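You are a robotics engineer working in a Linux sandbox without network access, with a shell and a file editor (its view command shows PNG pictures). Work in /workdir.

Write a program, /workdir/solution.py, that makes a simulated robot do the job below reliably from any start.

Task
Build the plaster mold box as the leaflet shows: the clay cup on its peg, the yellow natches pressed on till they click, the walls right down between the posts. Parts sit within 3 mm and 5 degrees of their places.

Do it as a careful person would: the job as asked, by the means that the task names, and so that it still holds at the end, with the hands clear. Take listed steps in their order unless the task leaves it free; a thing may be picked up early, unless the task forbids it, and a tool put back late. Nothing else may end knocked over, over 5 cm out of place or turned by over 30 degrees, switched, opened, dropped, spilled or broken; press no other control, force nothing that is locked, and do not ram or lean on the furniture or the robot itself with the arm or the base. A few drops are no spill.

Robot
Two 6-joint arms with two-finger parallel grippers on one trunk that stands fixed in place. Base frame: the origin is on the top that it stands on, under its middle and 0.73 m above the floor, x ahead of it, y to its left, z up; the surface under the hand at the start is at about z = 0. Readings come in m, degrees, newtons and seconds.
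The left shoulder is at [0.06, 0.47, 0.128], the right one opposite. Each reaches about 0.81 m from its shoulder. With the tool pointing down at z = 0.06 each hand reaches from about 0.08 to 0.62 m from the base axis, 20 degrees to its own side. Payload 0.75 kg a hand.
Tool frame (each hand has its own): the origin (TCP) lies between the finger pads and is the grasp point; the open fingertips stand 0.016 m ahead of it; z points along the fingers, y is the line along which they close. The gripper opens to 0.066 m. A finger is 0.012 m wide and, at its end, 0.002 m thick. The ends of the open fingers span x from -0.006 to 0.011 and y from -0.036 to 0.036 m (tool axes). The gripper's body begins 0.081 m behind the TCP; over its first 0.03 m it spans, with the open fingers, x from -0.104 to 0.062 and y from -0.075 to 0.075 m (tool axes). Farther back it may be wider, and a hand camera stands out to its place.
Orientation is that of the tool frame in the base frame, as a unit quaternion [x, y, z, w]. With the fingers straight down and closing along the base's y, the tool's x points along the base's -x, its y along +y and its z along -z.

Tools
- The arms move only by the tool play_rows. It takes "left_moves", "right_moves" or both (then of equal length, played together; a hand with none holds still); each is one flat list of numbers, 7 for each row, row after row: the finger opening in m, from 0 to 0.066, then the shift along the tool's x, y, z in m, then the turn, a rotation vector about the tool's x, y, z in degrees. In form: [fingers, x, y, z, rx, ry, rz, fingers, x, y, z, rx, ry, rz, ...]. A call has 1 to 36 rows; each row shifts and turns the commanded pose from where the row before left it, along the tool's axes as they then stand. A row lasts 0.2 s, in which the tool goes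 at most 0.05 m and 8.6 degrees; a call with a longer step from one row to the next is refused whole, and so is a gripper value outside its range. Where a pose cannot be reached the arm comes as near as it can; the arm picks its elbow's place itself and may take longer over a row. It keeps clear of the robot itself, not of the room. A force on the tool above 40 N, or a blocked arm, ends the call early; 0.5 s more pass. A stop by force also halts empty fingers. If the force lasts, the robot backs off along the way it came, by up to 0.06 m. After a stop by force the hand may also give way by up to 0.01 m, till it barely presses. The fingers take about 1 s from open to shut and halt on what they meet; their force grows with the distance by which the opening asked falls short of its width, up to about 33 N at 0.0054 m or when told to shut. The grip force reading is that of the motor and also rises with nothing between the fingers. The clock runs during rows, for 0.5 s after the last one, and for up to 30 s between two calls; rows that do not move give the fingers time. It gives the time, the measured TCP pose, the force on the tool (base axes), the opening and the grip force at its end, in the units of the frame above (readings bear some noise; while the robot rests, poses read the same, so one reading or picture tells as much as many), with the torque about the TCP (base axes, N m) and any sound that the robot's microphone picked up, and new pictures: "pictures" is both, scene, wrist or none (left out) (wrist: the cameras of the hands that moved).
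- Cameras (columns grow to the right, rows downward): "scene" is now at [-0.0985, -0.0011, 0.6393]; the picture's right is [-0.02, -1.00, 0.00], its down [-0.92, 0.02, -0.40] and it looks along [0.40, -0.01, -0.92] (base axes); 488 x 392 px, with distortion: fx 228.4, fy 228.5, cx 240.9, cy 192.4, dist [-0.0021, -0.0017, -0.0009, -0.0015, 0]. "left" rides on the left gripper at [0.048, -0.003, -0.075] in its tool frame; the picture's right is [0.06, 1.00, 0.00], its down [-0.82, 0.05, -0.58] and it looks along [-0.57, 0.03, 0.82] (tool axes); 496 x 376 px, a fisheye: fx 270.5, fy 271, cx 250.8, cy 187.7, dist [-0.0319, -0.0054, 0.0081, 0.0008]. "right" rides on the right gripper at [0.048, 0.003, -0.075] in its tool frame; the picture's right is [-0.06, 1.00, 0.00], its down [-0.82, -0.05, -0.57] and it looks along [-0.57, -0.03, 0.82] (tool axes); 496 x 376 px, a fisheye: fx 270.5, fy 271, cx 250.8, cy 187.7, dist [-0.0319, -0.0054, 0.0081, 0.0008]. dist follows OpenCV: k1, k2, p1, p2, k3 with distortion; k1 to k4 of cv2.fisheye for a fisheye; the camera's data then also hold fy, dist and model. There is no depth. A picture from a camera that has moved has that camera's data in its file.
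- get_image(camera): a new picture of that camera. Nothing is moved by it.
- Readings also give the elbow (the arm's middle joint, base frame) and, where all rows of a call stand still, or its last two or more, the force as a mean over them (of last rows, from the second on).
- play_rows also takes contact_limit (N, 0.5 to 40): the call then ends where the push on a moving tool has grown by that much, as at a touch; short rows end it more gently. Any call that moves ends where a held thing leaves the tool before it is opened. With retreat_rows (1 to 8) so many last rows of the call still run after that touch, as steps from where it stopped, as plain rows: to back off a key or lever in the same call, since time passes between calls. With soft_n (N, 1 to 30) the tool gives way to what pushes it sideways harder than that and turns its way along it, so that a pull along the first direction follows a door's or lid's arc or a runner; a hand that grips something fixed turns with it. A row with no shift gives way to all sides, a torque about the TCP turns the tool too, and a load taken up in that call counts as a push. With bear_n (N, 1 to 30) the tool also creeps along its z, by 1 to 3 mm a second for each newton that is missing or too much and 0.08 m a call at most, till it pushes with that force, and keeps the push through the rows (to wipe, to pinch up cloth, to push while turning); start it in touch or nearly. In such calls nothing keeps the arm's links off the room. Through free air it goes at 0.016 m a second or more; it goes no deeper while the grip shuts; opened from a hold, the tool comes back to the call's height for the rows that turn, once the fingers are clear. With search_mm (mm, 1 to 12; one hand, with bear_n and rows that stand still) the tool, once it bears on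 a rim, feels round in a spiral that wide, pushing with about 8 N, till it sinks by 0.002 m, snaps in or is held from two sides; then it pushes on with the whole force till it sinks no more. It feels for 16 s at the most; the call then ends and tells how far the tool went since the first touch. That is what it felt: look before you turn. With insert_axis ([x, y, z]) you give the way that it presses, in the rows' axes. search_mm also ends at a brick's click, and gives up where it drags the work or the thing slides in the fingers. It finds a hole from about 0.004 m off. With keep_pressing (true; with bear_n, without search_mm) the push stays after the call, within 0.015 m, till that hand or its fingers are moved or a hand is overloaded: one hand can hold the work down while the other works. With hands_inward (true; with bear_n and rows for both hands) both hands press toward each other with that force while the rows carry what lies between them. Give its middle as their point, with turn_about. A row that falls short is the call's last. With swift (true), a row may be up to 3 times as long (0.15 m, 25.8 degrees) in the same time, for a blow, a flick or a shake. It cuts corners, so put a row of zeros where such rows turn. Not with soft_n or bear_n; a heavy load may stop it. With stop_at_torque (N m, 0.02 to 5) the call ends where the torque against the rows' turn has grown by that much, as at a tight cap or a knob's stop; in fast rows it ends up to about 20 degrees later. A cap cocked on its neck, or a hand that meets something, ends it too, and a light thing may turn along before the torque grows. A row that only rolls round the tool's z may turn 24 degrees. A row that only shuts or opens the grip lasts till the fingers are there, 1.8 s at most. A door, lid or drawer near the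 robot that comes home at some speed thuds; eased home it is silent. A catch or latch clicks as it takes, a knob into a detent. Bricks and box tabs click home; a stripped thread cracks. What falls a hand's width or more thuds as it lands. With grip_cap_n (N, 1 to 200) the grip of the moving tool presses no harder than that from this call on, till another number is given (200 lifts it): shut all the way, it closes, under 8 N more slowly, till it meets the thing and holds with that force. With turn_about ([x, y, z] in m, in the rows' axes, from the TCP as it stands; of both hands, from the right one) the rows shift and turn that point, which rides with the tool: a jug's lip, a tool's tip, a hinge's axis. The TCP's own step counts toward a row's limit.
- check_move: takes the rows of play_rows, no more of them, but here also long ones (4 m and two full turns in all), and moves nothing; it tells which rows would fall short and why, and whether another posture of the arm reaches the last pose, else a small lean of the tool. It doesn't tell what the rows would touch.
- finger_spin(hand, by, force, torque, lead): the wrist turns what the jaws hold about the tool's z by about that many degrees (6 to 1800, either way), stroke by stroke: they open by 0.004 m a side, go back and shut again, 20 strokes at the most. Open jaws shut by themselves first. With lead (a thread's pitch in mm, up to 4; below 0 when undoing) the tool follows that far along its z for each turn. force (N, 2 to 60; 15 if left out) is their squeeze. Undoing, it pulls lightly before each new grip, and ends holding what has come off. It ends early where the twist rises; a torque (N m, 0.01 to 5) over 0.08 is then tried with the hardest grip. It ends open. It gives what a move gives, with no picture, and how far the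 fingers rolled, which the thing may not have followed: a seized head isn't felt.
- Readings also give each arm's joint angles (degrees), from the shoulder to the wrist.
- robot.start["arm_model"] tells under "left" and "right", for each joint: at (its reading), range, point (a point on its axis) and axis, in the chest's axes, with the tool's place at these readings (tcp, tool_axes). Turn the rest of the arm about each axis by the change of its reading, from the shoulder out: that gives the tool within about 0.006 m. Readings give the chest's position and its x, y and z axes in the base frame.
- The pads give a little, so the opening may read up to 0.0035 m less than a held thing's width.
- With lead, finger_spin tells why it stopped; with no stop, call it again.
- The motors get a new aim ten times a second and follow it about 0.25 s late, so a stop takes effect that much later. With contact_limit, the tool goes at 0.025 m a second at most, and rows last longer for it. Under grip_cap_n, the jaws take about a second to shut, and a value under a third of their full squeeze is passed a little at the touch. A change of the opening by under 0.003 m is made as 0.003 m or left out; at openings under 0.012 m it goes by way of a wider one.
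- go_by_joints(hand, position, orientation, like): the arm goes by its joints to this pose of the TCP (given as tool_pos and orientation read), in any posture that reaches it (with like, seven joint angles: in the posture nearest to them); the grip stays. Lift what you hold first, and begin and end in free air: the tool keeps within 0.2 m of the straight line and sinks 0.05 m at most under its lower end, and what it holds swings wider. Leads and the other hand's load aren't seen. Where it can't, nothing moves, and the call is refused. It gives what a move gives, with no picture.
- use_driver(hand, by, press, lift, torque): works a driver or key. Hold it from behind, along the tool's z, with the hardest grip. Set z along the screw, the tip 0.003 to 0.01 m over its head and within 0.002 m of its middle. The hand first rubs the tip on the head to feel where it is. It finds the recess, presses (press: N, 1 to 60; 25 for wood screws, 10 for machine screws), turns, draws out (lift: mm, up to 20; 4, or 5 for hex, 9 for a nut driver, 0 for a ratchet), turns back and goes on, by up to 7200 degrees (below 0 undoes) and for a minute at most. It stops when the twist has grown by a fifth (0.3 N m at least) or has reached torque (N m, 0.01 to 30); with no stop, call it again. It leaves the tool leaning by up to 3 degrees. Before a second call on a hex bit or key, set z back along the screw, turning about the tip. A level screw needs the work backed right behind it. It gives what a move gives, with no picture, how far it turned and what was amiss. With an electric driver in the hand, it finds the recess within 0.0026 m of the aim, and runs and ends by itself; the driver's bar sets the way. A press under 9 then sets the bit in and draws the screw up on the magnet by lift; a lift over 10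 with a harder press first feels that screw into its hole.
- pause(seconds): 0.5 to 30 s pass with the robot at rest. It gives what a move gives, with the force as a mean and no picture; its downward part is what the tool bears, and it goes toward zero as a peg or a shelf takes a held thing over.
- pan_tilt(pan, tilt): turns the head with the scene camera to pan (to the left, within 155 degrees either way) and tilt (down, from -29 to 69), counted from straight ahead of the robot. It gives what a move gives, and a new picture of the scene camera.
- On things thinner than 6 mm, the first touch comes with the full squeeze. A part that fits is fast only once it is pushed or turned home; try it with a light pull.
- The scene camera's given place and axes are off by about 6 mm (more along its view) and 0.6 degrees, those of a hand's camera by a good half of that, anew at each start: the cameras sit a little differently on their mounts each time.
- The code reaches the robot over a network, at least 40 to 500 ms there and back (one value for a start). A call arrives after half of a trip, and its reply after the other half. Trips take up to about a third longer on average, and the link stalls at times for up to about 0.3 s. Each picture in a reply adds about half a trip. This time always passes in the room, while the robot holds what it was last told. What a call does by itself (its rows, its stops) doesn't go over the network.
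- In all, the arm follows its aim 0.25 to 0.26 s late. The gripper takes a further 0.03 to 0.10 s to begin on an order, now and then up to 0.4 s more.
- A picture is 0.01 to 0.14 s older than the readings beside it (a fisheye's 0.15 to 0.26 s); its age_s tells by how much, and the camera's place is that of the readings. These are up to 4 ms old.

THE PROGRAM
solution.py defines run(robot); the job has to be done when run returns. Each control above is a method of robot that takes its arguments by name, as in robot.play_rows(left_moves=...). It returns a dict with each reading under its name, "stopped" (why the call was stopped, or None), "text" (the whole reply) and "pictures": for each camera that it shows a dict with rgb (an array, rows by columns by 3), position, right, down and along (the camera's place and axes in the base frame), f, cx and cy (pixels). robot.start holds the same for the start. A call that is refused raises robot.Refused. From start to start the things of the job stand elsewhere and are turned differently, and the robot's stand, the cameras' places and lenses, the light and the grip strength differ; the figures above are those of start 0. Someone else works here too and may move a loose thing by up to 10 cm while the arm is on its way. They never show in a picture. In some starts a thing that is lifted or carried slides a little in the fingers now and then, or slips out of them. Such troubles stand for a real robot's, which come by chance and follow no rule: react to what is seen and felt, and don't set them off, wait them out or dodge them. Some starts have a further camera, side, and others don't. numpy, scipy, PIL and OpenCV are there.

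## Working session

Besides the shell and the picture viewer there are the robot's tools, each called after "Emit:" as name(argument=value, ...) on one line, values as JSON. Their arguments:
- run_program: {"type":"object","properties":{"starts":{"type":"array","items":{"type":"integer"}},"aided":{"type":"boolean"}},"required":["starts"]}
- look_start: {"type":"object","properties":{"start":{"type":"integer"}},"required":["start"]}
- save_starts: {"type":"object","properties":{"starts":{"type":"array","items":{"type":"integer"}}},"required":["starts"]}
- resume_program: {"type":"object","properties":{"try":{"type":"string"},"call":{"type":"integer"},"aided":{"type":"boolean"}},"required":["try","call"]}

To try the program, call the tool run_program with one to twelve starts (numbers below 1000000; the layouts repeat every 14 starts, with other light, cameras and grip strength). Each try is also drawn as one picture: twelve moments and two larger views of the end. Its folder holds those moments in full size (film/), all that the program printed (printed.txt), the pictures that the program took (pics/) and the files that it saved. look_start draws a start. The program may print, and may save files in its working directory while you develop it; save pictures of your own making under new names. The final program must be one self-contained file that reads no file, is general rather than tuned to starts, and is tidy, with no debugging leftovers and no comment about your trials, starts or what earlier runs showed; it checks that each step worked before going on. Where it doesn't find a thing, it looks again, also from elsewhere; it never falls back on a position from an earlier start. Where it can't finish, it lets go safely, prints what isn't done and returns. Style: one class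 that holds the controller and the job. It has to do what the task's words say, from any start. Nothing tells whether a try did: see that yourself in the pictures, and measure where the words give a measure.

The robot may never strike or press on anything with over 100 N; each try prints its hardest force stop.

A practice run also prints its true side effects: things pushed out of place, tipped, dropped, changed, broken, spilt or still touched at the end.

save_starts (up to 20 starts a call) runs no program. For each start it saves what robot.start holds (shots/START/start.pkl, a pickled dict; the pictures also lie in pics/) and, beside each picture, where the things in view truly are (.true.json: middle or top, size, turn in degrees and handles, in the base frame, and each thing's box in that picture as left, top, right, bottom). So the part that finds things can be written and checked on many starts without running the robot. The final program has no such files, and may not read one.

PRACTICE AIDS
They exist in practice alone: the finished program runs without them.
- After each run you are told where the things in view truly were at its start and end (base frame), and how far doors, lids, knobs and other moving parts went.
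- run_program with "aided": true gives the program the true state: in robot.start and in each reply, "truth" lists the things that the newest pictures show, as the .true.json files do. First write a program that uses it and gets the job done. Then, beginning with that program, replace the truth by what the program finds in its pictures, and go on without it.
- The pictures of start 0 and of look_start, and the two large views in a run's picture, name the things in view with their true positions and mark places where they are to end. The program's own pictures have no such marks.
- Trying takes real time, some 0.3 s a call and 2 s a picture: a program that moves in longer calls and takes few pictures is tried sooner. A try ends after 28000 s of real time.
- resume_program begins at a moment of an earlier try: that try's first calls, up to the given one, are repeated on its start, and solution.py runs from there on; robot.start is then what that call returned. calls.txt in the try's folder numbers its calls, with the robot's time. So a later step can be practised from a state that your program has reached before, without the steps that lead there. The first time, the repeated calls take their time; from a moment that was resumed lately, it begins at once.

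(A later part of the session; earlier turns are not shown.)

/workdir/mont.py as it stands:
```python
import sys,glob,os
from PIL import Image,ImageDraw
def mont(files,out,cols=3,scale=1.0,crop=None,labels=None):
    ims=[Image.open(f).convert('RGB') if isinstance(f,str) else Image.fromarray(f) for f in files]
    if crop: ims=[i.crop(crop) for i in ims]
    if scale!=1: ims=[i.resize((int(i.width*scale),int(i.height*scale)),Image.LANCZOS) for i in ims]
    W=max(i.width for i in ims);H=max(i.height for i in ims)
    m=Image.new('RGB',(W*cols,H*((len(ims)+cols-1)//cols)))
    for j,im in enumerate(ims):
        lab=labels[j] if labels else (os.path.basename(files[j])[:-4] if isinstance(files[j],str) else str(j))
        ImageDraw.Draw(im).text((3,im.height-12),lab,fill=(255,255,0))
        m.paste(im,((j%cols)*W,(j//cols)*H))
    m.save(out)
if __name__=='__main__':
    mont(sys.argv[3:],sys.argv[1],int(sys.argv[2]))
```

Emit:
run_program(starts=[0,6,9])

```text
start 0: the program ran to its end; ended at 251 s after 94 calls; force stops 0; side effects: none; picture: runs/003_start0/film.png
truly, at the start (base frame, m): clay cup model middle [0.124, 0.169, 0.027], turned -74.0 degrees; corner post middle [0.254, 0.139, 0.049], turned -51.0 degrees; corner post middle [0.203, 0.127, 0.049], turned -87.0 degrees; corner post middle [0.243, 0.249, 0.049], turned -60.0 degrees; corner post middle [0.204, 0.299, 0.049], turned -111.0 degrees; cottle wall middle [0.148, -0.192, 0.05], turned 0.0 degrees; cottle wall middle [0.148, -0.238, 0.05], turned 0.0 degrees; cottle wall middle [0.148, -0.284, 0.05], turned 0.0 degrees; cottle wall middle [0.148, -0.33, 0.05], turned 0.0 degrees; yellow natch middle [0.047, 0.253, 0.01], turned 85.0 degrees; yellow natch middle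 [0.148, 0.236, 0.01], turned 90.0 degrees; yellow natch middle [0.08, 0.313, 0.01], turned 88.0 degrees; totem leaflet middle [0.275, -0.751, 0.133], turned 0.0 degrees; wall rack middle [0.148, -0.261, 0.012], turned -90.0 degrees; glaze jar middle [0.645, -0.72, 0.053], turned 14.0 degrees; mold box leaflet middle [0.396, -0.089, 0.133], turned -88.0 degrees
truly, at the end (base frame, m): clay cup model middle [0.124, 0.169, 0.027], turned -74.0 degrees; corner post middle [0.254, 0.139, 0.049], turned -51.0 degrees; corner post middle [0.203, 0.127, 0.049], turned -87.0 degrees; corner post middle [0.243, 0.249, 0.049], turned -60.0 degrees; corner post middle [0.204, 0.299, 0.049], turned -111.0 degrees; cottle wall middle [0.148, -0.192, 0.05], turned 0.0 degrees; cottle wall middle [0.148, -0.238, 0.05], turned 0.0 degrees; cottle wall middle [0.148, -0.284, 0.05], turned 0.0 degrees; cottle wall middle [0.148, -0.33, 0.05], turned 0.0 degrees; yellow natch middle [0.047, 0.253, 0.01], turned 85.0 degrees; yellow natch middle [0.148, 0.236, 0.01], turned 90.0 degrees; yellow natch middle [0.08, 0.313, 0.01], turned 88.0 degrees; wall rack middle [0.148, -0.261, 0.012], turned -90.0 degrees; mold box leaflet middle [0.396, -0.089, 0.133], turned -88.0 degrees; totem leaflet middle [0.275, -0.751, 0.133], turned 0.0 degrees; mold board middle [0.174, -0.017, 0.02], turned -90.0 degrees
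187] err [ 0.0089 -0.0029 -0.0117] [-0.2129 -0.4651  2.9555] None [5.1, 8.1, 3.8] [63.4, -7.3, 0.0, 102.8, -2.6, 75.2, -25.3] 211.5
right [ 0.1974 -0.0122  0.1805] err [ 0.0009 -0.0068 -0.0078] [ 0.5278 -0.9778  2.723 ] None [-3.0, -13.4, -3.9] [78.4, 24.0, 0.0, 68.1, -13.1, 89.9, -51.7] 214.2
right [ 0.1769 -0.0771  0.131 ] err [ 0.0058 -0.0033 -0.0144] [-0.6522 -0.7033  2.8485] None [3.6, 10.6, 0.0] [74.7, 18.9, 0.0, 86.5, -4.4, 84.6, -24.8] 216.4
right [ 0.1712 -0.0365  0.157 ] err [ 0.0046 -0.0083 -0.0085] [ 0.225  -1.0277  3.0501] None [-3.1, -14.6, -3.9] [76.7, 34.8, 0.0, 57.0, -4.7, 111.7, -11.9] 218.5
right [ 0.1907 -0.0675  0.1997] err [ 0.0061 -0.0034 -0.0156] [-0.6652 -0.7356  2.1942] None [2.4, 15.1, 1.8] [78.9, 21.3, 0.0, 71.8, -17.0, 100.4, -30.9] 220.7
right [ 0.18   -0.0161  0.1759] err [ 0.0012 -0.0071 -0.0073] [ 0.1844 -1.0898  2.7321] None [-1.5, -7.4, -0.7] [74.1, 20.4, 0.0, 73.5, 1.5, 85.3, -76.0] 223.3
right [ 0.2    -0.2233  0.1662] err [ 0.0116 -0.0027 -0.008 ] [ 0.078  -0.6987  3.132 ] None [3.6, 8.0, 2.0] [61.4, -16.0, 0.0, 120.8, -5.0, 68.9, -22.3] 226.5
right [ 0.1591 -0.0442  0.1514] err [ 0.0035 -0.0081 -0.0098] [ 0.353  -0.8444  2.6897] None [-1.0, -12.1, -2.7] [81.4, 22.5, 0.0, 76.9, -11.2, 91.6, -26.2] 229.3
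right [ 0.1739 -0.0183  0.1693] err [ 0.0031 -0.0058 -0.0077] [ 0.4652 -1.2458  2.9612] None [-3.8, -14.6, -3.9] [75.8, 31.7, 0.0, 57.6, -1.3, 104.4, -9.4] 231.5
right [ 0.1549 -0.0365  0.1916] err [ 0.0041 -0.0056 -0.016 ] [-0.5846 -0.8808  2.6829] None [3.1, 14.4, 3.8] [75.6, 20.8, 0.0, 71.9, 3.1, 93.9, -44.9] 233.9
right [0.149  0.0273 0.1851] err [ 0.0035 -0.0221 -0.0071] [5.2039 0.9644 5.9247] None [-3.7, -17.4, -5.4] [80.2, 47.9, 0.0, 26.4, -3.7, 125.4, -32.1] 235.7
right [0.154  0.0229 0.1351] err [ 0.0042 -0.0163 -0.0162] [4.0038 1.1489 5.4811] None [4.4, 16.0, 1.6] [78.0, 25.6, 0.0, 74.7, 1.0, 77.4, 50.0] 239.3
right [ 0.1596 -0.1827  0.2366] err [ 0.0234 -0.0221 -0.0276] [5.354  0.6427 5.7165] None [2.2, 6.8, 1.2] [65.1, -20.1, 0.0, 115.0, 0.0, 73.4, -24.0] 242.3
right [0.1857 0.0536 0.1627] err [ 0.0012 -0.0189 -0.0048] [4.768  0.7208 5.5208] None [-4.0, -14.3, -4.5] [74.8, 28.5, 0.0, 62.9, 2.9, 81.4, -43.6] 245.4
right [ 0.17 -0.1   0.24] err [ 0.0174 -0.02   -0.0224] [4.7034 1.1353 5.9198] None [3.0, 9.9, 1.3] [68.4, -0.1, 0.0, 92.3, 3.0, 84.0, -27.8] 248.0
right [ 0.25 -0.38  0.27] err [ 0.0434 -0.0152 -0.0469] [5.9638 1.2416 5.7027] None [-0.2, 0.6, -0.8] [12.7, -21.6, 0.0, 113.0, 6.1, 88.8, -23.2] 251.3

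start 6: the program ran to its end; ended at 233 s after 94 calls; force stops 0; side effects: none; picture: runs/003_start6/film.png
truly, at the start (base frame, m): clay cup model middle [0.07, 0.225, 0.027], turned -112.0 degrees; corner post middle [0.154, 0.172, 0.049], turned -122.0 degrees; corner post middle [0.229, 0.257, 0.049], turned -124.0 degrees; corner post middle [0.209, 0.393, 0.049], turned -107.0 degrees; corner post middle [0.36, 0.312, 0.049], turned -85.0 degrees; cottle wall middle [0.155, -0.22, 0.05], turned 17.0 degrees; cottle wall middle [0.168, -0.264, 0.05], turned 17.0 degrees; cottle wall middle [0.181, -0.309, 0.05], turned 17.0 degrees; cottle wall middle [0.194, -0.353, 0.05], turned 17.0 degrees; yellow natch middle [-0.004, 0.32, 0.01], turned 91.0 degrees; yellow natch middle [-0.006, 0.362, 0.01], turned 92.0 degrees; yellow natch middle [0.172, 0.342, 0.01], turned 122.0 degrees; mold box leaflet middle [0.439, -0.032, 0.133], turned -90.0 degrees; mold board middle [0.174, 0.033, 0.02], turned -90.0 degrees; wall rack middle [0.175, -0.287, 0.012], turned -73.0 degrees; kit box leaflet middle [0.648, 0.083, 0.133], turned 90.0 degrees
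truly, at the end (base frame, m): clay cup model middle [0.07, 0.225, 0.027], turned -112.0 degrees; corner post middle [0.154, 0.172, 0.049], turned -122.0 degrees; corner post middle [0.229, 0.257, 0.049], turned -124.0 degrees; corner post middle [0.209, 0.393, 0.049], turned -107.0 degrees; corner post middle [0.36, 0.312, 0.049], turned -85.0 degrees; cottle wall middle [0.155, -0.22, 0.05], turned 17.0 degrees; cottle wall middle [0.168, -0.264, 0.05], turned 17.0 degrees; cottle wall middle [0.181, -0.309, 0.05], turned 17.0 degrees; cottle wall middle [0.194, -0.353, 0.05], turned 17.0 degrees; yellow natch middle [-0.004, 0.32, 0.01], turned 91.0 degrees; yellow natch middle [-0.006, 0.362, 0.01], turned 92.0 degrees; yellow natch middle [0.172, 0.342, 0.01], turned 122.0 degrees; wall rack middle [0.175, -0.287, 0.012], turned -73.0 degrees; totem leaflet middle [0.275, -0.701, 0.133], turned 0.0 degrees; mold box leaflet middle [0.439, -0.032, 0.133], turned -90.0 degrees
73 -0.2073  0.2157] err [ 0.0181 -0.0054 -0.053 ] [ 0.6726  0.1618 -1.3326] None [3.1, 7.6, 1.1] [74.1, -13.6, 0.0, 117.4, 2.3, 80.0, -19.0] 194.5
right [0.18   0.058  0.1589] err [ 0.0214 -0.0079 -0.0473] [ 0.6854 -0.1327 -1.2765] None [-5.6, -18.8, -4.5] [74.0, 47.2, 0.0, 38.6, 2.1, 100.1, -74.5] 197.7
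right [0.1858 0.0586 0.1476] err [ 0.0223 -0.0085 -0.0521] [ 0.0782  0.15   -1.0294] None [-0.3, -4.8, -1.6] [74.8, 47.5, 0.0, 41.2, -1.8, 97.3, 2.6] 200.9
right [0.1979 0.0368 0.1852] err [ 0.0229 -0.0067 -0.0627] [-0.8548  0.2983 -0.7026] None [8.2, 22.3, 0.6] [68.4, 46.9, 0.0, 38.1, 10.3, 104.9, 43.9] 203.3
right [0.194  0.0254 0.1651] err [ 0.0225 -0.0076 -0.0608] [-0.9372  0.4751 -1.6492] None [7.8, 18.6, 1.8] [69.7, 38.1, 0.0, 56.7, 6.5, 90.7, -16.1] 206.2
right [ 0.193  -0.0288  0.1712] err [ 0.0214 -0.0077 -0.0592] [-0.4184  0.5631 -1.0462] None [5.4, 15.6, -0.2] [70.0, 27.4, 0.0, 73.5, 0.9, 86.4, -3.6] 207.8
right [ 0.1524 -0.1856  0.166 ] err [ 0.0177 -0.0064 -0.0536] [-0.0374 -0.034  -1.1967] None [3.9, 9.4, 1.4] [67.6, -6.0, 0.0, 119.7, 1.3, 67.3, -16.5] 210.2
right [0.1473 0.051  0.145 ] err [ 0.0234 -0.0157 -0.0469] [ 1.7441  0.3126 -1.7398] None [-2.3, -9.9, 0.0] [81.6, 61.3, 0.0, 16.7, -12.0, 122.0, -19.2] 212.7
right [0.2028 0.0318 0.1412] err [ 0.0225 -0.0195 -0.0604] [ 0.0175  0.2842 -2.021 ] None [5.9, 16.9, -1.1] [70.9, 34.0, 0.0, 68.1, 0.6, 78.1, -16.1] 214.8
right [0.18   0.0428 0.1733] err [ 0.022  -0.0183 -0.0596] [ 0.3178  0.5558 -1.5948] None [3.6, 16.1, 0.5] [78.7, 31.3, 0.0, 67.2, -12.4, 79.0, -55.2] 217.3
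right [ 0.1745 -0.0652  0.1734] err [ 0.019  -0.0184 -0.0578] [ 0.7666  0.1696 -1.1429] None [2.8, 12.3, 0.1] [75.9, 16.1, 0.0, 91.1, -10.4, 78.8, -13.4] 219.7
right [0.1746 0.0327 0.1419] err [ 0.0208 -0.0187 -0.0481] [ 1.6075  0.0476 -1.3728] None [-4.4, -13.6, -1.7] [72.7, 34.5, 0.0, 64.9, 4.1, 84.3, 3.2] 221.7
right [ 0.1875 -0.1927  0.2062] err [ 0.0142 -0.0185 -0.0572] [ 1.5113  0.3924 -1.8131] None [3.8, 8.3, 1.6] [64.2, -18.5, 0.0, 125.7, -5.0, 59.3, -19.5] 224.5
right [0.1958 0.0356 0.1888] err [ 0.0214 -0.0196 -0.0481] [ 1.6836  0.191  -1.8191] None [-5.1, -15.5, -3.5] [72.3, 38.3, 0.0, 49.3, -0.7, 98.7, -64.2] 227.3
right [ 0.17 -0.1   0.24] err [ 0.0184 -0.019  -0.0573] [ 1.0535  0.4052 -1.2966] None [4.2, 11.6, 1.6] [69.5, 2.7, 0.0, 95.4, 0.7, 81.0, -19.3] 229.9
right [ 0.25 -0.38  0.27] err [ 0.0114 -0.0234 -0.0619] [ 2.1929  0.2315 -1.6214] None [6.5, 1.9, 2.3] [16.3, -28.1, 0.0, 120.6, 2.1, 87.2, -12.2] 233.0

start 9: the program ran to its end; ended at 240 s after 94 calls; force stops 0; side effects: none; picture: runs/003_start9/film.png
truly, at the start (base frame, m): clay cup model middle [0.142, 0.244, 0.027], turned -82.0 degrees; corner post middle [0.155, 0.125, 0.049], turned -89.0 degrees; corner post middle [0.368, 0.153, 0.049], turned -108.0 degrees; corner post middle [0.244, 0.332, 0.049], turned -89.0 degrees; corner post middle [0.347, 0.253, 0.049], turned -66.0 degrees; cottle wall middle [0.239, -0.221, 0.05], turned -3.0 degrees; cottle wall middle [0.236, -0.267, 0.05], turned -3.0 degrees; cottle wall middle [0.234, -0.313, 0.05], turned -3.0 degrees; cottle wall middle [0.231, -0.359, 0.05], turned -3.0 degrees; yellow natch middle [0.015, 0.292, 0.01], turned 114.0 degrees; yellow natch middle [0.181, 0.362, 0.01], turned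 83.0 degrees; yellow natch middle [0.124, 0.35, 0.01], turned 113.0 degrees; wall rack middle [0.235, -0.29, 0.012], turned -93.0 degrees; totem leaflet middle [0.275, -0.751, 0.133], turned 0.0 degrees; mold box leaflet middle [0.432, -0.146, 0.133], turned -89.0 degrees; glaze jar middle [0.645, -0.72, 0.053], turned 14.0 degrees
truly, at the end (base frame, m): clay cup model middle [0.142, 0.244, 0.027], turned -82.0 degrees; corner post middle [0.155, 0.125, 0.049], turned -89.0 degrees; corner post middle [0.368, 0.153, 0.049], turned -108.0 degrees; corner post middle [0.244, 0.332, 0.049], turned -89.0 degrees; corner post middle [0.347, 0.253, 0.049], turned -66.0 degrees; cottle wall middle [0.239, -0.221, 0.05], turned -3.0 degrees; cottle wall middle [0.236, -0.267, 0.05], turned -3.0 degrees; cottle wall middle [0.234, -0.313, 0.05], turned -3.0 degrees; cottle wall middle [0.231, -0.359, 0.05], turned -3.0 degrees; yellow natch middle [0.015, 0.292, 0.01], turned 114.0 degrees; yellow natch middle [0.181, 0.362, 0.01], turned 83.0 degrees; yellow natch middle [0.124, 0.35, 0.01], turned 113.0 degrees; wall rack middle [0.235, -0.29, 0.012], turned -93.0 degrees; mold box leaflet middle [0.432, -0.146, 0.133], turned -89.0 degrees; totem leaflet middle [0.275, -0.751, 0.133], turned 0.0 degrees
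] err [-0.036  -0.0124 -0.0061] [-1.4184  0.8918 -5.9641] None [3.2, 7.4, 2.4] [74.1, -21.9, 0.0, 114.4, -2.1, 83.3, -4.1] 199.2
right [0.1476 0.0506 0.138 ] err [-0.0132 -0.0182 -0.0086] [-1.5076  0.5876 -6.024 ] None [-0.5, -17.6, -3.0] [87.1, 55.6, 0.0, 22.5, -16.7, 121.7, -29.1] 202.5
right [ 0.1824 -0.0303  0.159 ] err [-0.0202 -0.0171 -0.0163] [-2.6886  0.7266 -5.7762] None [2.6, 13.1, 0.7] [76.2, 15.6, 0.0, 85.7, 0.4, 78.0, -15.0] 204.7
right [0.1857 0.0055 0.1977] err [-0.0166 -0.017  -0.0102] [-1.3416  0.7898 -6.1553] None [-2.4, -15.0, -4.6] [80.0, 30.0, 0.0, 55.1, -8.2, 103.5, -24.3] 206.5
right [0.1727 0.0569 0.1614] err [-0.0094 -0.0181 -0.0111] [-1.7664  0.3299 -5.5094] None [-2.7, -13.5, -2.5] [78.8, 48.4, 0.0, 29.3, -0.9, 113.2, -0.5] 208.5
right [ 0.1687 -0.0258  0.1345] err [-0.0189 -0.0183 -0.0163] [-2.2656  0.7199 -5.5538] None [4.5, 12.8, -0.3] [70.4, 21.1, 0.0, 84.0, 17.3, 81.8, 61.6] 211.8
right [ 0.113  -0.2191  0.2353] err [-0.0362 -0.0065 -0.0046] [-1.4554  0.7675 -6.1729] None [1.9, 7.4, 1.7] [79.6, -18.0, 0.0, 108.9, 8.0, 95.0, 5.5] 214.8
right [0.1551 0.0492 0.1954] err [-0.0106 -0.0148 -0.0094] [-1.576   0.57   -6.0787] None [-4.3, -15.3, -4.4] [78.0, 35.5, 0.0, 45.5, 6.6, 101.3, -14.2] 218.0
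right [0.1665 0.0253 0.1415] err [-0.0114 -0.0161 -0.0099] [-1.4413  0.8382 -5.9514] None [-2.9, -17.4, -2.9] [81.2, 52.3, 0.0, 28.4, -7.1, 123.5, -11.3] 220.1
right [0.18   0.0234 0.1474] err [-0.0128 -0.0182 -0.0202] [-2.908   0.8403 -6.4824] None [3.4, 24.6, 1.7] [82.9, 49.5, 0.0, 35.6, -15.7, 118.6, -59.2] 222.5
right [ 0.168  -0.041   0.1503] err [-0.0209 -0.0155 -0.0142] [-2.3053  0.7357 -5.9456] None [2.1, 12.8, 0.7] [75.9, 15.8, 0.0, 86.8, 4.8, 80.2, -0.1] 225.6
right [ 0.1984 -0.0095  0.1419] err [-0.0154 -0.0197 -0.0076] [-1.2937  0.7946 -6.3859] None [0.8, 5.2, 3.1] [81.0, 20.6, 0.0, 81.2, -15.7, 78.8, -75.3] 229.0
right [ 0.1502 -0.2292  0.1802] err [-0.0394 -0.0113 -0.0036] [-1.3599  0.7301 -5.5261] None [2.3, 8.0, 1.1] [74.6, -18.9, 0.0, 119.7, 3.4, 84.8, -11.5] 232.2
right [ 0.1902 -0.0034  0.1435] err [-0.0149 -0.0211 -0.0091] [-1.4033  0.7524 -6.1555] None [-4.4, -13.8, -2.6] [76.5, 32.2, 0.0, 62.0, -2.3, 100.1, -0.6] 235.0
right [ 0.17 -0.1   0.24] err [-0.0252 -0.0133 -0.0092] [-2.1889  0.7296 -5.9992] None [2.3, 11.1, 3.7] [76.4, 2.9, 0.0, 86.0, 0.4, 93.4, -7.6] 237.2
right [ 0.25 -0.38  0.27] err [-0.0529 -0.0199  0.0019] [-0.8206  0.8482 -5.8743] None [3.7, 3.1, 3.6] [27.5, -37.3, 0.0, 114.0, -0.3, 104.4, 3.2] 240.3
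```

```bash
cd /workdir; python3 - <<'EOF'
import pickle,numpy as np
from scipy.spatial.transform import Rotation as Rot
np.set_printoptions(precision=1,suppress=True,linewidth=200)
L=pickle.load(open('runs/003_start6/log.pkl','rb'))
for i,o in enumerate(L[1:],1):
    h,p,R,w=o['cmd']
    if i>66: break
    if 22<i<47: continue
    e=np.degrees((Rot.from_quat(o[h+'_orientation'])*Rot.from_matrix(R).inv()).as_rotvec())
    extra=[l for l in o['text'].split('\n') if not l.startswith(('left','right','chest','time','head'))]
    print(i,h[0],w,o[h+'_width'],p*1000,(np.array(o[h+'_tool_pos'])-p)*1000,e,extra)
print(L[5]['text'])
EOF
```

```text
1 r 0.066 0.0659 [258.4   7.3 280. ] [ 25.9  -2.4 -54.7] [-0.7  0.3  0.2] []
2 r 0.066 0.0659 [ 300. -420.  280.] [ 26.5  -2.2 -52.1] [ 0.5  0.4 -0.2] []
3 l 0.066 0.0659 [200. 300. 270.] [0.3 1.6 1.6] [-0.1 -0.4  0.3] []
4 l 0.05 0.05 [200. 300. 270.] [-0.7  0.7  1. ] [ 0.1 -0.3  0.3] []
5 l 0.035 0.0351 [200. 300. 270.] [-0.8  0.6  0.7] [ 0.1 -0.3  0.1] []
6 l 0.02 0.02 [200. 300. 270.] [-0.6  0.5  0.2] [ 0.  -0.4  0.1] []
7 l 0.006 0.0059 [200. 300. 270.] [-0.6  0.4 -0.8] [ 0.2 -0.3  0.1] []
8 l 0.0 0.0 [200. 300. 270.] [-0.6  0.4 -0.8] [ 0.2 -0.3  0.1] []
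9 l 0.066 0.0656 [200. 300. 270.] [-0.6  0.5 -0.9] [ 0.2 -0.3 -0. ] []
10 l 0.066 0.0656 [170. 100. 220.] [ 0.9  3.5 -3.5] [ 0.9 -0.1  0.3] []
11 l 0.066 0.0656 [182.4 -50.6 188.8] [ 3.  12.1 -2.7] [ 0.5 -1.1  0.5] []
12 l 0.066 0.0656 [192.6 -56.1 171.8] [  1.9  10.2 -13.4] [ 1.6 -0.7  0.8] []
13 l 0.066 0.0656 [172.6 -47.6 170.7] [  0.4   9.7 -13.7] [ 1.9 -0.9  0. ] []
14 l 0.066 0.0656 [207.3  -7.2 157.3] [  1.1  10.9 -10.6] [ 1.4 -0.6  1.1] []
15 l 0.066 0.0656 [219.8 182.9 201.7] [-0.9  8.1 -1.6] [ 0.5 -0.9  0.1] []
16 l 0.066 0.0656 [177.3  -5.5 191.2] [-0.7 11.8 -2.1] [-0.1 -1.3  0.6] []
17 l 0.066 0.0656 [160.   60.1 137.2] [ 0.5  9.9 -7.9] [ 1.4 -0.8  0.2] []
18 l 0.066 0.0656 [172.3 -56.2 151.5] [-3.1 36.2 -7.2] [ -2.1  -3.4 -13.4] []
19 l 0.066 0.0656 [142.9 -38.3 189. ] [  1.5  45.4 -18.8] [ -0.3  -2.6 -13.1] []
20 l 0.066 0.0656 [180.  -52.6 192.3] [ -3.7  37.9 -15.9] [ -0.4  -2.6 -13.1] []
21 l 0.066 0.0656 [155.1 219.5 163. ] [ 62.   35.6 -14.2] [ -1.7  -2.9 -13.4] []
22 l 0.066 0.0656 [146.4  71.2 131.1] [ 28.9  42.5 -10.7] [ -1.5  -2.9 -13.5] []
47 l 0.066 0.0656 [170. 100. 240.] [ 30.7  36.7 -12.6] [ -1.5  -2.4 -13.5] []
48 l 0.066 0.0656 [250. 380. 270.] [ 89.1  15.  -15.4] [ -2.2  -2.5 -13.6] []
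49 r 0.066 0.0659 [ 200. -300.  270.] [ 25.9  -3.8 -50.9] [ 0.1  0.2 -0.3] []
50 r 0.05 0.05 [ 200. -300.  270.] [ 25.1  -3.  -51. ] [0.1 0.2 0. ] []
51 r 0.035 0.0351 [ 200. -300.  270.] [ 25.   -3.1 -51. ] [0.1 0.3 0. ] []
52 r 0.02 0.02 [ 200. -300.  270.] [ 24.9  -3.2 -51. ] [0.1 0.3 0. ] []
53 r 0.006 0.0059 [ 200. -300.  270.] [ 24.8  -3.3 -51. ] [0.1 0.3 0. ] []
54 r 0.0 0.0 [ 200. -300.  270.] [ 24.6  -3.2 -50.9] [0.1 0.3 0. ] []
55 r 0.066 0.0659 [ 200. -300.  270.] [ 24.6  -3.3 -50.9] [0.1 0.3 0. ] []
56 r 0.066 0.0659 [ 170. -100.  220.] [ 22.3  -5.7 -49.2] [-0.4  0.1  0. ] []
57 r 0.066 0.0659 [192.7 -43.7 164.4] [ 22.5  -6.6 -48.8] [-0.4 -0.3  0.3] []
58 r 0.066 0.0659 [164.5  -9.3 152.3] [ 22.1  -4.8 -48.9] [-0.1  0.1  0.2] []
59 r 0.066 0.0659 [172.6 -16.1 134.2] [ 23.3  -3.9 -49.6] [ 0.2 -0.2  0.4] []
60 r 0.066 0.0659 [142.7 -54.8 195.2] [ 24.9  -1.8 -57. ] [-1.1  0.   0.4] []
61 r 0.066 0.0659 [ 207.7 -193.   214.9] [ 25.1  -1.3 -52. ] [-0.5  0.5  0.6] []
62 r 0.066 0.0659 [184.8 -15.3 163.4] [ 23.4  -4.1 -49. ] [ 0.2  0.1 -0. ] []
63 r 0.066 0.0659 [165.8  45.2 146.2] [ 26.   -3.6 -47. ] [-0.2 -0.4  0.3] []
64 r 0.066 0.0659 [192.   17.4 134.8] [ 21.9  -3.6 -49.4] [-0.   0.   0.2] []
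65 r 0.066 0.0659 [174.9 -61.7 186.4] [ 25.6  -2.3 -58.4] [-1.4  0.2  0.7] []
66 r 0.066 0.0659 [180.  -71.7 165.3] [ 24.6  -3.  -57.1] [-1.1  0.4 -0.4] []
time_s: 12.2
left_tool_pos: [0.1992, 0.3006, 0.2707]
left_orientation: [0.499, 0.866, 0.002, 0.002]
left_contact_force: [0.3, -0.8, 3.4]
left_mean force: [-0.03, 0.2, 2.63]
left_moment: [0.2, 0.04, 0.04]
left_width: 0.0351
left_gripper_force: 0.1
left_joint angles: [50.9, -25.9, 0.0, 107.0, -0.3, 98.9, -9.1]
left_elbow: [0.011, 0.53, 0.4239]
right_tool_pos: [0.3255, -0.4222, 0.2278]
right_orientation: [-0.172, 0.985, 0.005, -0.004]
right_contact_force: [5.7, 0.5, 0.8]
right_mean force: [5.94, 1.64, 1.05]
right_moment: [0.0, -0.17, -0.03]
right_width: 0.0659
right_gripper_force: 0.0
right_joint angles: [9.8, -16.6, 0.0, 107.6, 0.5, 89.5, -10.1]
right_elbow: [0.0318, -0.4749, 0.4331]
left joints allow a turn about the tool's z of: [160.0, -180.0]
chest position: [0.0001, 0.0, 0.1279]
chest axes: [[1.0, 0.0, 0.0], [0.0, 1.0, 0.0], [0.0, 0.0, 1.0]]
```

```bash
cd /workdir; python3 - <<'EOF'
import pickle,numpy as np
from scipy.spatial.transform import Rotation as Rot
np.set_printoptions(precision=1,suppress=True,linewidth=200)
L=pickle.load(open('runs/003_start6/log.pkl','rb'))
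print(L[0]['text']); print(L[1]['text'])
for i in (10,11,12,17,18,19):
    o=L[i];print(i,o['time_s'],o['left_joint angles'],o['left_tool_pos'],o['left_contact_force'],Rot.from_matrix(o['cmd'][2]*np.array([-1,1,-1])).as_euler('ZYX',degrees=True))
print(L[0]['arm_model']['right'])
EOF
```

```text
time_s: 0.0
left_tool_pos: [0.2749, 0.422, 0.3466]
left_orientation: [-0.001, 1.0, 0.002, -0.005]
left_contact_force: [0.5, -0.2, -0.7]
left_moment: [0.05, -0.03, 0.01]
left_width: 0.0659
left_gripper_force: 0.1
left_joint angles: [12.6, -21.3, 0.0, 88.4, 0.0, 113.6, 12.7]
left_elbow: [0.0072, 0.4819, 0.4291]
right_tool_pos: [0.2884, 0.0073, 0.2171]
right_orientation: [-0.002, 1.0, -0.007, -0.002]
right_contact_force: [-0.1, -1.2, -0.4]
right_moment: [0.0, -0.01, 0.03]
right_width: 0.0659
right_gripper_force: 0.0
right_joint angles: [64.4, 48.0, 0.0, 15.9, 0.0, 117.0, 64.1]
right_elbow: [0.1738, -0.233, 0.2852]
chest position: [0.0001, 0.0, 0.1279]
chest axes: [[1.0, 0.0004, 0.0], [-0.0004, 1.0, 0.0], [0.0, 0.0, 1.0]]
time_s: 0.8
left_tool_pos: [0.2751, 0.4219, 0.3466]
left_orientation: [-0.001, 1.0, 0.002, -0.005]
left_contact_force: [-2.2, 0.1, -3.1]
left_moment: [-0.09, -0.24, 0.02]
left_width: 0.0659
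left_gripper_force: 0.0
left_joint angles: [12.6, -21.3, 0.0, 88.4, 0.0, 113.6, 12.7]
left_elbow: [0.0081, 0.4821, 0.4289]
right_tool_pos: [0.2843, 0.0049, 0.2253]
right_orientation: [-0.002, 1.0, -0.006, -0.003]
right_contact_force: [-1.1, -3.8, -0.2]
right_moment: [0.16, -0.17, -0.02]
right_width: 0.0659
right_gripper_force: 0.0
right_joint angles: [64.7, 48.0, 0.0, 14.1, 0.0, 118.7, 64.4]
right_elbow: [0.172, -0.2331, 0.285]
right hand out of reach, approached as far as the arm can: row 1 (row 1: the arm is stretched; short by 0.012 m and 0.0 degrees)
right joints allow a turn about the tool's z of: [110.0, -240.0]
chest position: [0.0001, 0.0, 0.1279]
chest axes: [[1.0, 0.0, 0.0], [0.0, 1.0, 0.0], [0.0, 0.0, 1.0]]
10 23.9 [73.4, 5.1, 0.0, 85.9, -0.4, 89.9, -16.4] [0.1709, 0.1035, 0.2165] [-2.9, 9.0, -3.2] [-90.   0.   0.]
11 26.0 [73.9, 49.7, 0.0, 19.5, 6.8, 117.7, -18.3] [0.1854, -0.0385, 0.1861] [-3.4, 13.9, -4.2] [-95.9   3.8  -9.3]
12 29.2 [80.6, 37.4, 0.0, 48.4, -14.2, 93.4, -88.3] [0.1945, -0.0459, 0.1584] [2.5, -13.0, 1.7] [-168.3   13.1    2.7]
17 42.2 [80.9, 21.1, 0.0, 81.6, -10.4, 90.7, -12.7] [0.1605, 0.07, 0.1293] [2.3, -14.9, 1.2] [-94.2  13.8   6.7]
18 44.4 [75.6, 54.9, 0.0, 19.6, 5.5, 125.1, 26.3] [0.1692, -0.02, 0.1443] [-5.4, 16.4, -6.0] [-37.9  23.7   2.9]
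19 47.2 [82.3, 44.0, 0.0, 36.2, -7.4, 122.3, -31.9] [0.1444, 0.0071, 0.1702] [2.6, -25.3, 5.3] [-100.6   22.4   -8.6]
{'at': [64.41, 47.99, 0.0, 15.85, 0.0, 117.01, 64.15], 'range': [[-175.0, 175.0], [-104.0, 70.0], [0.0, 0.0], [2.0, 178.0], [-175.0, 175.0], [-105.0, 126.0], [-175.0, 175.0]], 'point': [[0.06, -0.47, -0.048], [0.06, -0.47, 0.0], [0.06, -0.47, 0.0], [0.1735, -0.233, 0.1566], [0.251, -0.0711, 0.2447], [0.2898, 0.0098, 0.2888], [0.2891, 0.0084, 0.1841]], 'axis': [[0.0, 0.0, 1.0], [-0.9019, 0.432, 0.0], [0.0, 0.0, 0.0], [-0.9019, 0.432, 0.0], [0.3877, 0.8095, 0.4408], [-0.9019, 0.4319, 0.0001], [-0.0065, -0.0134, -0.9999]], 'slides': [False, False, False, False, False, False, False], 'tcp': [0.2886, 0.0072, 0.0891], 'tool_axes': [[-1.0, -0.0038, 0.0057], [-0.0038, 0.9999, -0.0134], [-0.0057, -0.0134, -0.9999]]}
```

```bash
cd /workdir; cat > vis0.py <<'EOF'
import numpy as np, cv2, pickle
from scipy.spatial.transform import Rotation as Rot
from scipy.optimize import least_squares
np.set_printoptions(precision=2,suppress=True,linewidth=200)
def T_of(R,p):
    T=np.eye(4);T[:3,:3]=R;T[:3,3]=p;return T
def inv(T): return T_of(T[:3,:3].T,-T[:3,:3].T@T[:3,3])
def tf(T,P): return np.asarray(P)@T[:3,:3].T+T[:3,3]
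def expT(x): return T_of(Rot.from_rotvec(x[3:6]).as_matrix(),x[:3])
def logT(T): return np.r_[T[:3,3],Rot.from_matrix(T[:3,:3]).as_rotvec()]
class View:
    def __init__(s,d):
        s.rgb=d['rgb'];s.f=np.array([d['f'],d['fy']]);s.c=np.array([d['cx'],d['cy']]);s.k=np.array(d['dist'])
        s.T=T_of(Rot.from_matrix(np.c_[d['right'],d['down'],d['along']]).as_matrix(),d['position'])
        s.im=s.rgb.astype(np.float32)
    def pix(s,C):
        r=np.hypot(C[...,0],C[...,1])+1e-12;t=np.arctan2(r,C[...,2]);t2=t*t
        d=t*(1+t2*(s.k[0]+t2*(s.k[1]+t2*(s.k[2]+t2*s.k[3]))))
        return C[...,:2]*(d/r)[...,None]*s.f+s.c
    def proj(s,P,T=None): return s.pix(tf(inv(s.T if T is None else T),P))
    def ray(s,uv):
        m=(np.asarray(uv,float)-s.c)/s.f;d=np.linalg.norm(m,axis=-1)+1e-12;t=d.copy()
        for _ in range(8):
            t2=t*t;t=d/(1+t2*(s.k[0]+t2*(s.k[1]+t2*(s.k[2]+t2*s.k[3]))))
        return np.concatenate([m*(np.sin(t)/d)[...,None],np.cos(t)[...,None]],-1)
    def hit(s,uv,z,T=None):
        T=s.T if T is None else T
        d=s.ray(uv)@T[:3,:3].T
        return T[:3,3]+d*((z-T[2,3])/d[...,2])[...,None]
def samp(im,uv,border=0):
    sh=uv.shape[:-1];uv=uv.reshape(-1,sh[-1],2).astype(np.float32)
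    o=cv2.remap(im,uv[...,0],uv[...,1],cv2.INTER_LINEAR,borderValue=border)
    return o.reshape(sh+im.shape[2:])
def square(c,h,z,n,m=0.12):
    t=np.linspace(-1+m,1-m,n);P=[];N=[]
    for nx,ny in((1,0),(0,1),(-1,0),(0,-1)):
        P.append(np.c_[c[0]+h*(nx-ny*t),c[1]+h*(ny+nx*t),np.full(n,z)]);N.append(np.tile([nx,ny,0.],(n,1)))
    return np.vstack(P),np.vstack(N)
def board_pts(a=0.07,h=0.0125,z=0.0):
    P,N=square((0,0),0.1,z,40,0.03);P=[P];N=[N];
    for sx in(-1,1):
        for sy in(-1,1):
            p,n=square((sx*a,sy*a),h,z,10,0.2);P.append(p);N.append(-n)
    return np.vstack(P),np.vstack(N)
def fingers(v):
    g=cv2.GaussianBlur(v.im,(0,0),1)
    m=((g.max(2)<75)&(g[...,2]-g[...,0]<14)).astype(np.uint8)
    m=cv2.morphologyEx(m,cv2.MORPH_OPEN,np.ones((5,5),np.uint8))
    n,l,st,_=cv2.connectedComponentsWithStats(m)
    k=np.zeros_like(m)
    for i in range(1,n):
        x,y,w,h,a=st[i]
        if x==0 or y==0 or x+w==m.shape[1] or y+h==m.shape[0]: k[l==i]=1
    return cv2.dilate(k,np.ones((5,5),np.uint8))
def coarse(v,c0,z):
    blue=v.im[...,2]-v.im[...,0]
    f=np.where((blue>60),1,-1).astype(np.float32)*(1-fingers(v))
    s=0.002;g=np.arange(-110,111)*s;best=None
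    gt=np.arange(-65,66)*s;X,Y=np.meshgrid(gt,gt)
    tm=np.where(np.maximum(abs(X),abs(Y))<0.1,1.,-1.)
    tm[(abs(abs(X)-0.07)<0.012)&(abs(abs(Y)-0.07)<0.012)]=-6
    X,Y=np.meshgrid(g,g)
    for a in np.radians([-6,-3,0,3,6]):
        Tb=T_of(Rot.from_rotvec([0,0,a]).as_matrix(),[c0[0],c0[1],z])
        r=samp(f,v.proj(tf(Tb,np.stack([X,Y,0*X],-1))))
        sc=cv2.matchTemplate(r,tm.astype(np.float32),cv2.TM_CCORR)
        j,i=np.unravel_index(sc.argmax(),sc.shape)
        if best is None or sc.max()>best[0]: best=(sc.max(),Tb@T_of(np.eye(3),[(i-45)*s,(j-45)*s,0]))
    return inv(best[1])@v.T
def edges(v,T,P,N,rng,sig,mask):
    u=v.proj(P,T);tg=v.proj(P+1e-4*np.cross([0,0,1],N),T)-u;un=v.proj(P+1e-4*N,T)-u
    n=np.c_[-tg[:,1],tg[:,0]];n/=np.linalg.norm(n,axis=1)[:,None];n*=np.sign((n*un).sum(1))[:,None]
    t=np.arange(-rng-1,rng+1.01,0.5)
    pr=samp(sig,u[:,None]+t[None,:,None]*n[:,None])
    g=pr[:,:-4]-pr[:,4:];tt=t[2:-2]
    j=np.clip((g*np.exp(-0.5*(tt/rng)**2)).argmax(1),1,len(tt)-2);i=np.arange(len(u))
    a,b,c=g[i,j-1],g[i,j],g[i,j+1]
    d=tt[j]+0.5*np.clip(0.5*(a-c)/(a-2*b+c-1e-6),-1,1)
    e=u+d[:,None]*n
    ok=(b>20)&(samp(mask,np.stack([e-2*n,e+2*n],1),1).max(1)<0.01)&(pr[i,j]>55)
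    return e,n,ok
def fit(v,T,P,N,rngs=(12,8,5,3,2,2)):
    sig=v.im[...,2]-v.im[...,0];mask=fingers(v).astype(np.float32)
    for r in rngs:
        e,n,ok=edges(v,T,P,N,r,sig,mask)
        T0=T
        res=lambda x:np.r_[((v.proj(P[ok],T0@expT(x))-e[ok])*n[ok]).sum(1),x[:3]*30,x[3:]*3]
        s=least_squares(res,np.zeros(6),loss='cauchy',f_scale=r/6,x_scale=[1,1,1,5,5,5]);T=T0@expT(s.x)
    return T,e,n,ok,s.fun[:-6]
EOF
cat > t1.py <<'EOF'
from vis0 import *
import sys
from mont import mont
out={}
for st,by in((0,-0.017),(6,0.033),(9,-0.017)):
    L=pickle.load(open(f'runs/003_start{st}/log.pkl','rb'))
    P,N=board_pts();ims=[];out[st]=[]
    for i,o in enumerate(L[1:],1):
        h=o['cmd'][0]
        if h not in o['pictures'] or abs(o['cmd'][1][1])>0.29: continue
        v=View(o['pictures'][h])
        T=coarse(v,(0.174,by),0.024)
        T,e,n,ok,r=fit(v,T,P,N)
        out[st].append((i,h,T,e,n,ok,r))
        im=v.rgb.copy()
        for q,k in zip(v.proj(P,T),ok): cv2.circle(im,(int(q[0]*16),int(q[1]*16)),10,(255,255,0) if k else (255,0,0),-1,cv2.LINE_AA,4)
        ims.append(im)
        if st==0 and i%3==0:
            Tw=T_of(np.eye(3),[0.174,by,0.024])@T
            print(i,h,ok.sum(),ok[160:].sum(),'med %.2f'%np.median(abs(r)),(Tw[:3,3]-v.T[:3,3])*1e3,np.degrees(Rot.from_matrix(Tw[:3,:3]@v.T[:3,:3].T).as_rotvec()))
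    if st==0: mont(ims[::6],'v/a.png',4,0.75)
pickle.dump(out,open('fits.pkl','wb'))
EOF
python3 t1.py
```

```text
12 left 220 119 med 0.09 [  7.56   1.74 -11.98] [0.91 0.39 0.04]
15 left 264 135 med 0.10 [  3.21  -3.42 -12.01] [0.79 0.26 0.06]
18 left 162 79 med 0.07 [  4.18  -2.5  -12.52] [0.92 0.38 0.01]
21 left 293 156 med 0.10 [  1.6   -4.06 -11.95] [ 0.55  0.57 -0.06]
24 left 188 84 med 0.07 [ -1.05  -1.09 -14.14] [0.86 0.3  0.06]
27 left 273 134 med 0.11 [  2.26  -4.34 -11.26] [0.69 0.53 0.03]
30 left 215 111 med 0.08 [ -1.26  -2.56 -13.87] [0.88 0.24 0.05]
33 left 247 113 med 0.11 [  3.78  -4.33 -11.1 ] [1.01 0.17 0.19]
36 left 198 112 med 0.07 [  4.23   1.2  -13.27] [ 0.68  0.48 -0.3 ]
39 left 236 112 med 0.11 [  3.74  -4.25 -10.23] [1.   0.22 0.13]
42 left 203 111 med 0.09 [ -3.5   -1.69 -12.77] [ 0.63  0.38 -0.09]
45 left 246 118 med 0.11 [  4.02  -3.7  -10.64] [1.02 0.13 0.17]
57 right 139 56 med 0.12 [ 4.07 -2.81 -2.34] [0.34 1.57 2.23]
60 right 223 120 med 0.12 [ 3.68 -1.76 -3.49] [0.68 1.79 2.37]
63 right 258 154 med 0.15 [ 3.86 -3.65 -2.04] [0.9  2.57 2.14]
66 right 265 153 med 0.15 [ 2.05 -5.14 -0.51] [0.45 2.07 2.42]
69 right 138 85 med 0.12 [ 4.84 -3.93 -1.67] [0.26 2.13 2.66]
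72 right 191 114 med 0.17 [ 2.43 -3.87 -1.86] [0.23 1.51 2.24]
75 right 221 135 med 0.12 [ 4.02 -2.27 -2.63] [0.16 2.03 2.18]
78 right 199 101 med 0.10 [ 3.77 -0.83 -3.55] [0.12 2.13 2.1 ]
81 right 197 116 med 0.13 [ 3.48 -2.15 -3.23] [0.68 2.03 2.12]
84 right 147 97 med 0.12 [ 3.37 -0.53 -3.73] [0.89 1.64 2.38]
87 right 241 155 med 0.17 [ 4.14 -3.43 -2.22] [0.77 2.16 2.4 ]
90 right 200 104 med 0.13 [ 1.35 -4.6  -1.  ] [0.66 1.36 2.29]
```

View /workdir/v/a.png

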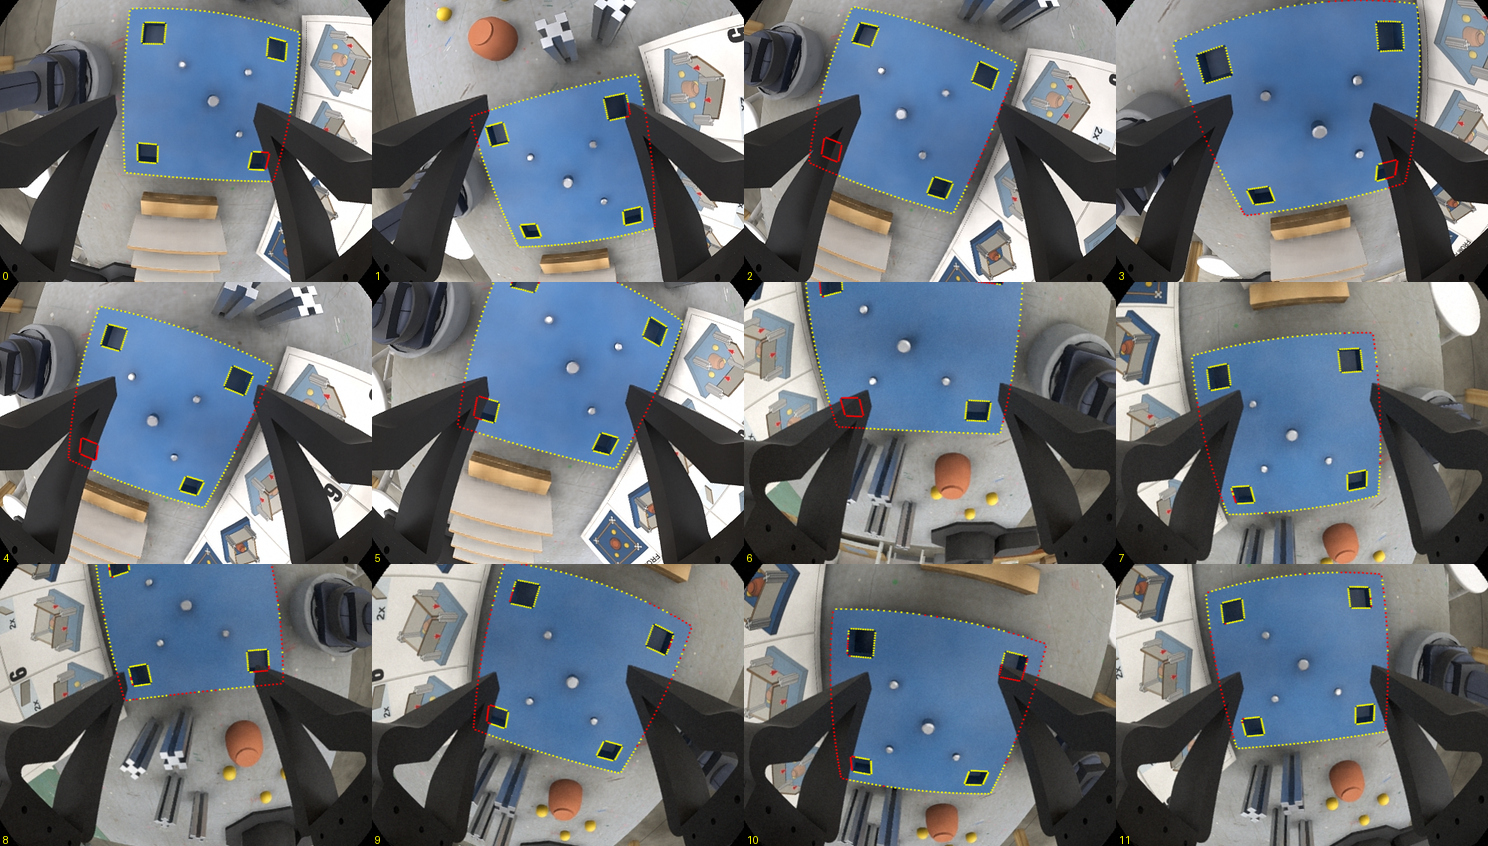

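```bash
cd /workdir; cat > kin0.py <<'EOF'
from vis0 import *
J=[0,1,3,4,5,6]
class Kin:
    def __init__(s,start,h):
        m=start['arm_model'][h];c=np.array(start['chest position'])
        s.q0=np.radians(m['at'])[J];s.pt=np.array(m['point'])[J]+c;ax=np.array(m['axis'])[J];s.ax=ax/np.linalg.norm(ax,axis=1)[:,None]
        s.T0=T_of(Rot.from_matrix(np.array(m['tool_axes']).T).as_matrix(),np.array(m['tcp'])+c)
    def chain(s,q):
        T=np.eye(4);ax=[];pt=[]
        R=Rot.from_rotvec(s.ax*(q-s.q0)[:,None]).as_matrix()
        for j in range(6):
            ax.append(T[:3,:3]@s.ax[j]);pt.append(tf(T,s.pt[j]))
            T=T@T_of(R[j],s.pt[j]-R[j]@s.pt[j])
        return T@s.T0,np.array(ax),np.array(pt)
    def fk(s,q): return s.chain(q)[0]
    def ik(s,T,q):
        q=q.copy()
        for _ in range(20):
            F,ax,pt=s.chain(q)
            e=np.r_[T[:3,3]-F[:3,3],Rot.from_matrix(T[:3,:3]@F[:3,:3].T).as_rotvec()]
            if np.abs(e).max()<1e-7: break
            Jm=np.c_[np.cross(ax,F[:3,3]-pt),ax].T
            q+=np.clip(np.linalg.solve(Jm.T@Jm+1e-8*np.eye(6),Jm.T@e),-.3,.3)
        return q
    def grav(s,q):
        F,ax,pt=s.chain(q)
        cm=[(1,0.8,(pt[1]+pt[2])/2),(2,0.5,pt[2]*.4+pt[4]*.6),(3,0.3,pt[4]),(5,0.9,tf(F,[0,0,-0.11]))]
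        t=np.zeros(6)
        for k,m,c in cm:
            for j in range(k+1): t[j]+=ax[j]@np.cross(c-pt[j],[0,0,-9.81*m])
        return t
EOF
cat > t2.py <<'EOF'
from kin0 import *
F=pickle.load(open('fits.pkl','rb'))
import matplotlib; matplotlib.use('Agg'); import matplotlib.pyplot as plt
fig,axs=plt.subplots(6,6,figsize=(18,12));row=0
for st,by in((0,-0.017),(6,0.033),(9,-0.017)):
    L=pickle.load(open(f'runs/003_start{st}/log.pkl','rb'))
    for h in('left','right'):
        K=Kin(L[0],h);X0=inv(K.T0)@View(L[0]['pictures'][h]).T
        D=[];er=[]
        for i,hh,T,e,n,ok,r in F[st]:
            if hh!=h or ok[160:].sum()<70 or np.median(abs(r))>0.2: continue
            o=L[i];v=View(o['pictures'][h]);q=np.radians(o[h+'_joint angles'])[J]
            q2=K.ik(v.T@inv(X0),q);er.append(np.degrees(q2-q))
            qp=np.radians(L[i-1][h+'_joint angles'])[J]
            D.append((q2,T_of(np.eye(3),[0.174,by,0.024])@T,K.grav(q2),np.sign(q-qp)))
        print(st,h,len(D),'X0',X0[:3,3]*1e3,'ik-q',np.std(er,0))
        def res(x,mode):
            r=[]
            for q,T,g,d in D:
                dq=x[:6]+(x[12:18]*g if mode&1 else 0)+(x[18:24]*d if mode&2 else 0)+(x[24:30]*np.tanh(g/0.02) if mode&4 else 0)
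                P=K.fk(q+dq)@X0@expT(x[6:12])
                r+=[(T[:3,3]-P[:3,3])*1e3,np.degrees(Rot.from_matrix(T[:3,:3]@P[:3,:3].T).as_rotvec())*3]
            return np.r_[np.concatenate(r),x[:6]*10,x[6:9]*100,x[9:12]*60,x[12:]*10]
        for mode in(0,1,3,7):
            s=least_squares(res,np.zeros(30),args=(mode,),loss='soft_l1')
            r=s.fun[:-30].reshape(-1,6)
            print('  ',mode,'rms',r.std(0)/[1,1,1,3,3,3],'off',np.degrees(s.x[:6]),'he',s.x[6:9]*1e3,np.degrees(s.x[9:12]))
            if mode==7: print('        g',np.degrees(s.x[12:18]),'dir',np.degrees(s.x[18:24]),'play',np.degrees(s.x[24:30]))
        dq=np.array([K.ik(T@inv(X0@expT(s.x[6:12])),q)-q for q,T,g,d in D])
        for j in range(6): axs[row,j].scatter([d[2][j] if j else d[0][0] for d in D],np.degrees(dq[:,j]),c=[d[3][j] for d in D],cmap='bwr')
        row+=1
plt.tight_layout();plt.savefig('v/a.png',dpi=80)
EOF
python3 t2.py
```

```text
Traceback (most recent call last):
  File "/workdir/t2.py", line 3, in <module>
    import matplotlib; matplotlib.use('Agg'); import matplotlib.pyplot as plt
    ^^^^^^^^^^^^^^^^^
ModuleNotFoundError: No module named 'matplotlib'
```

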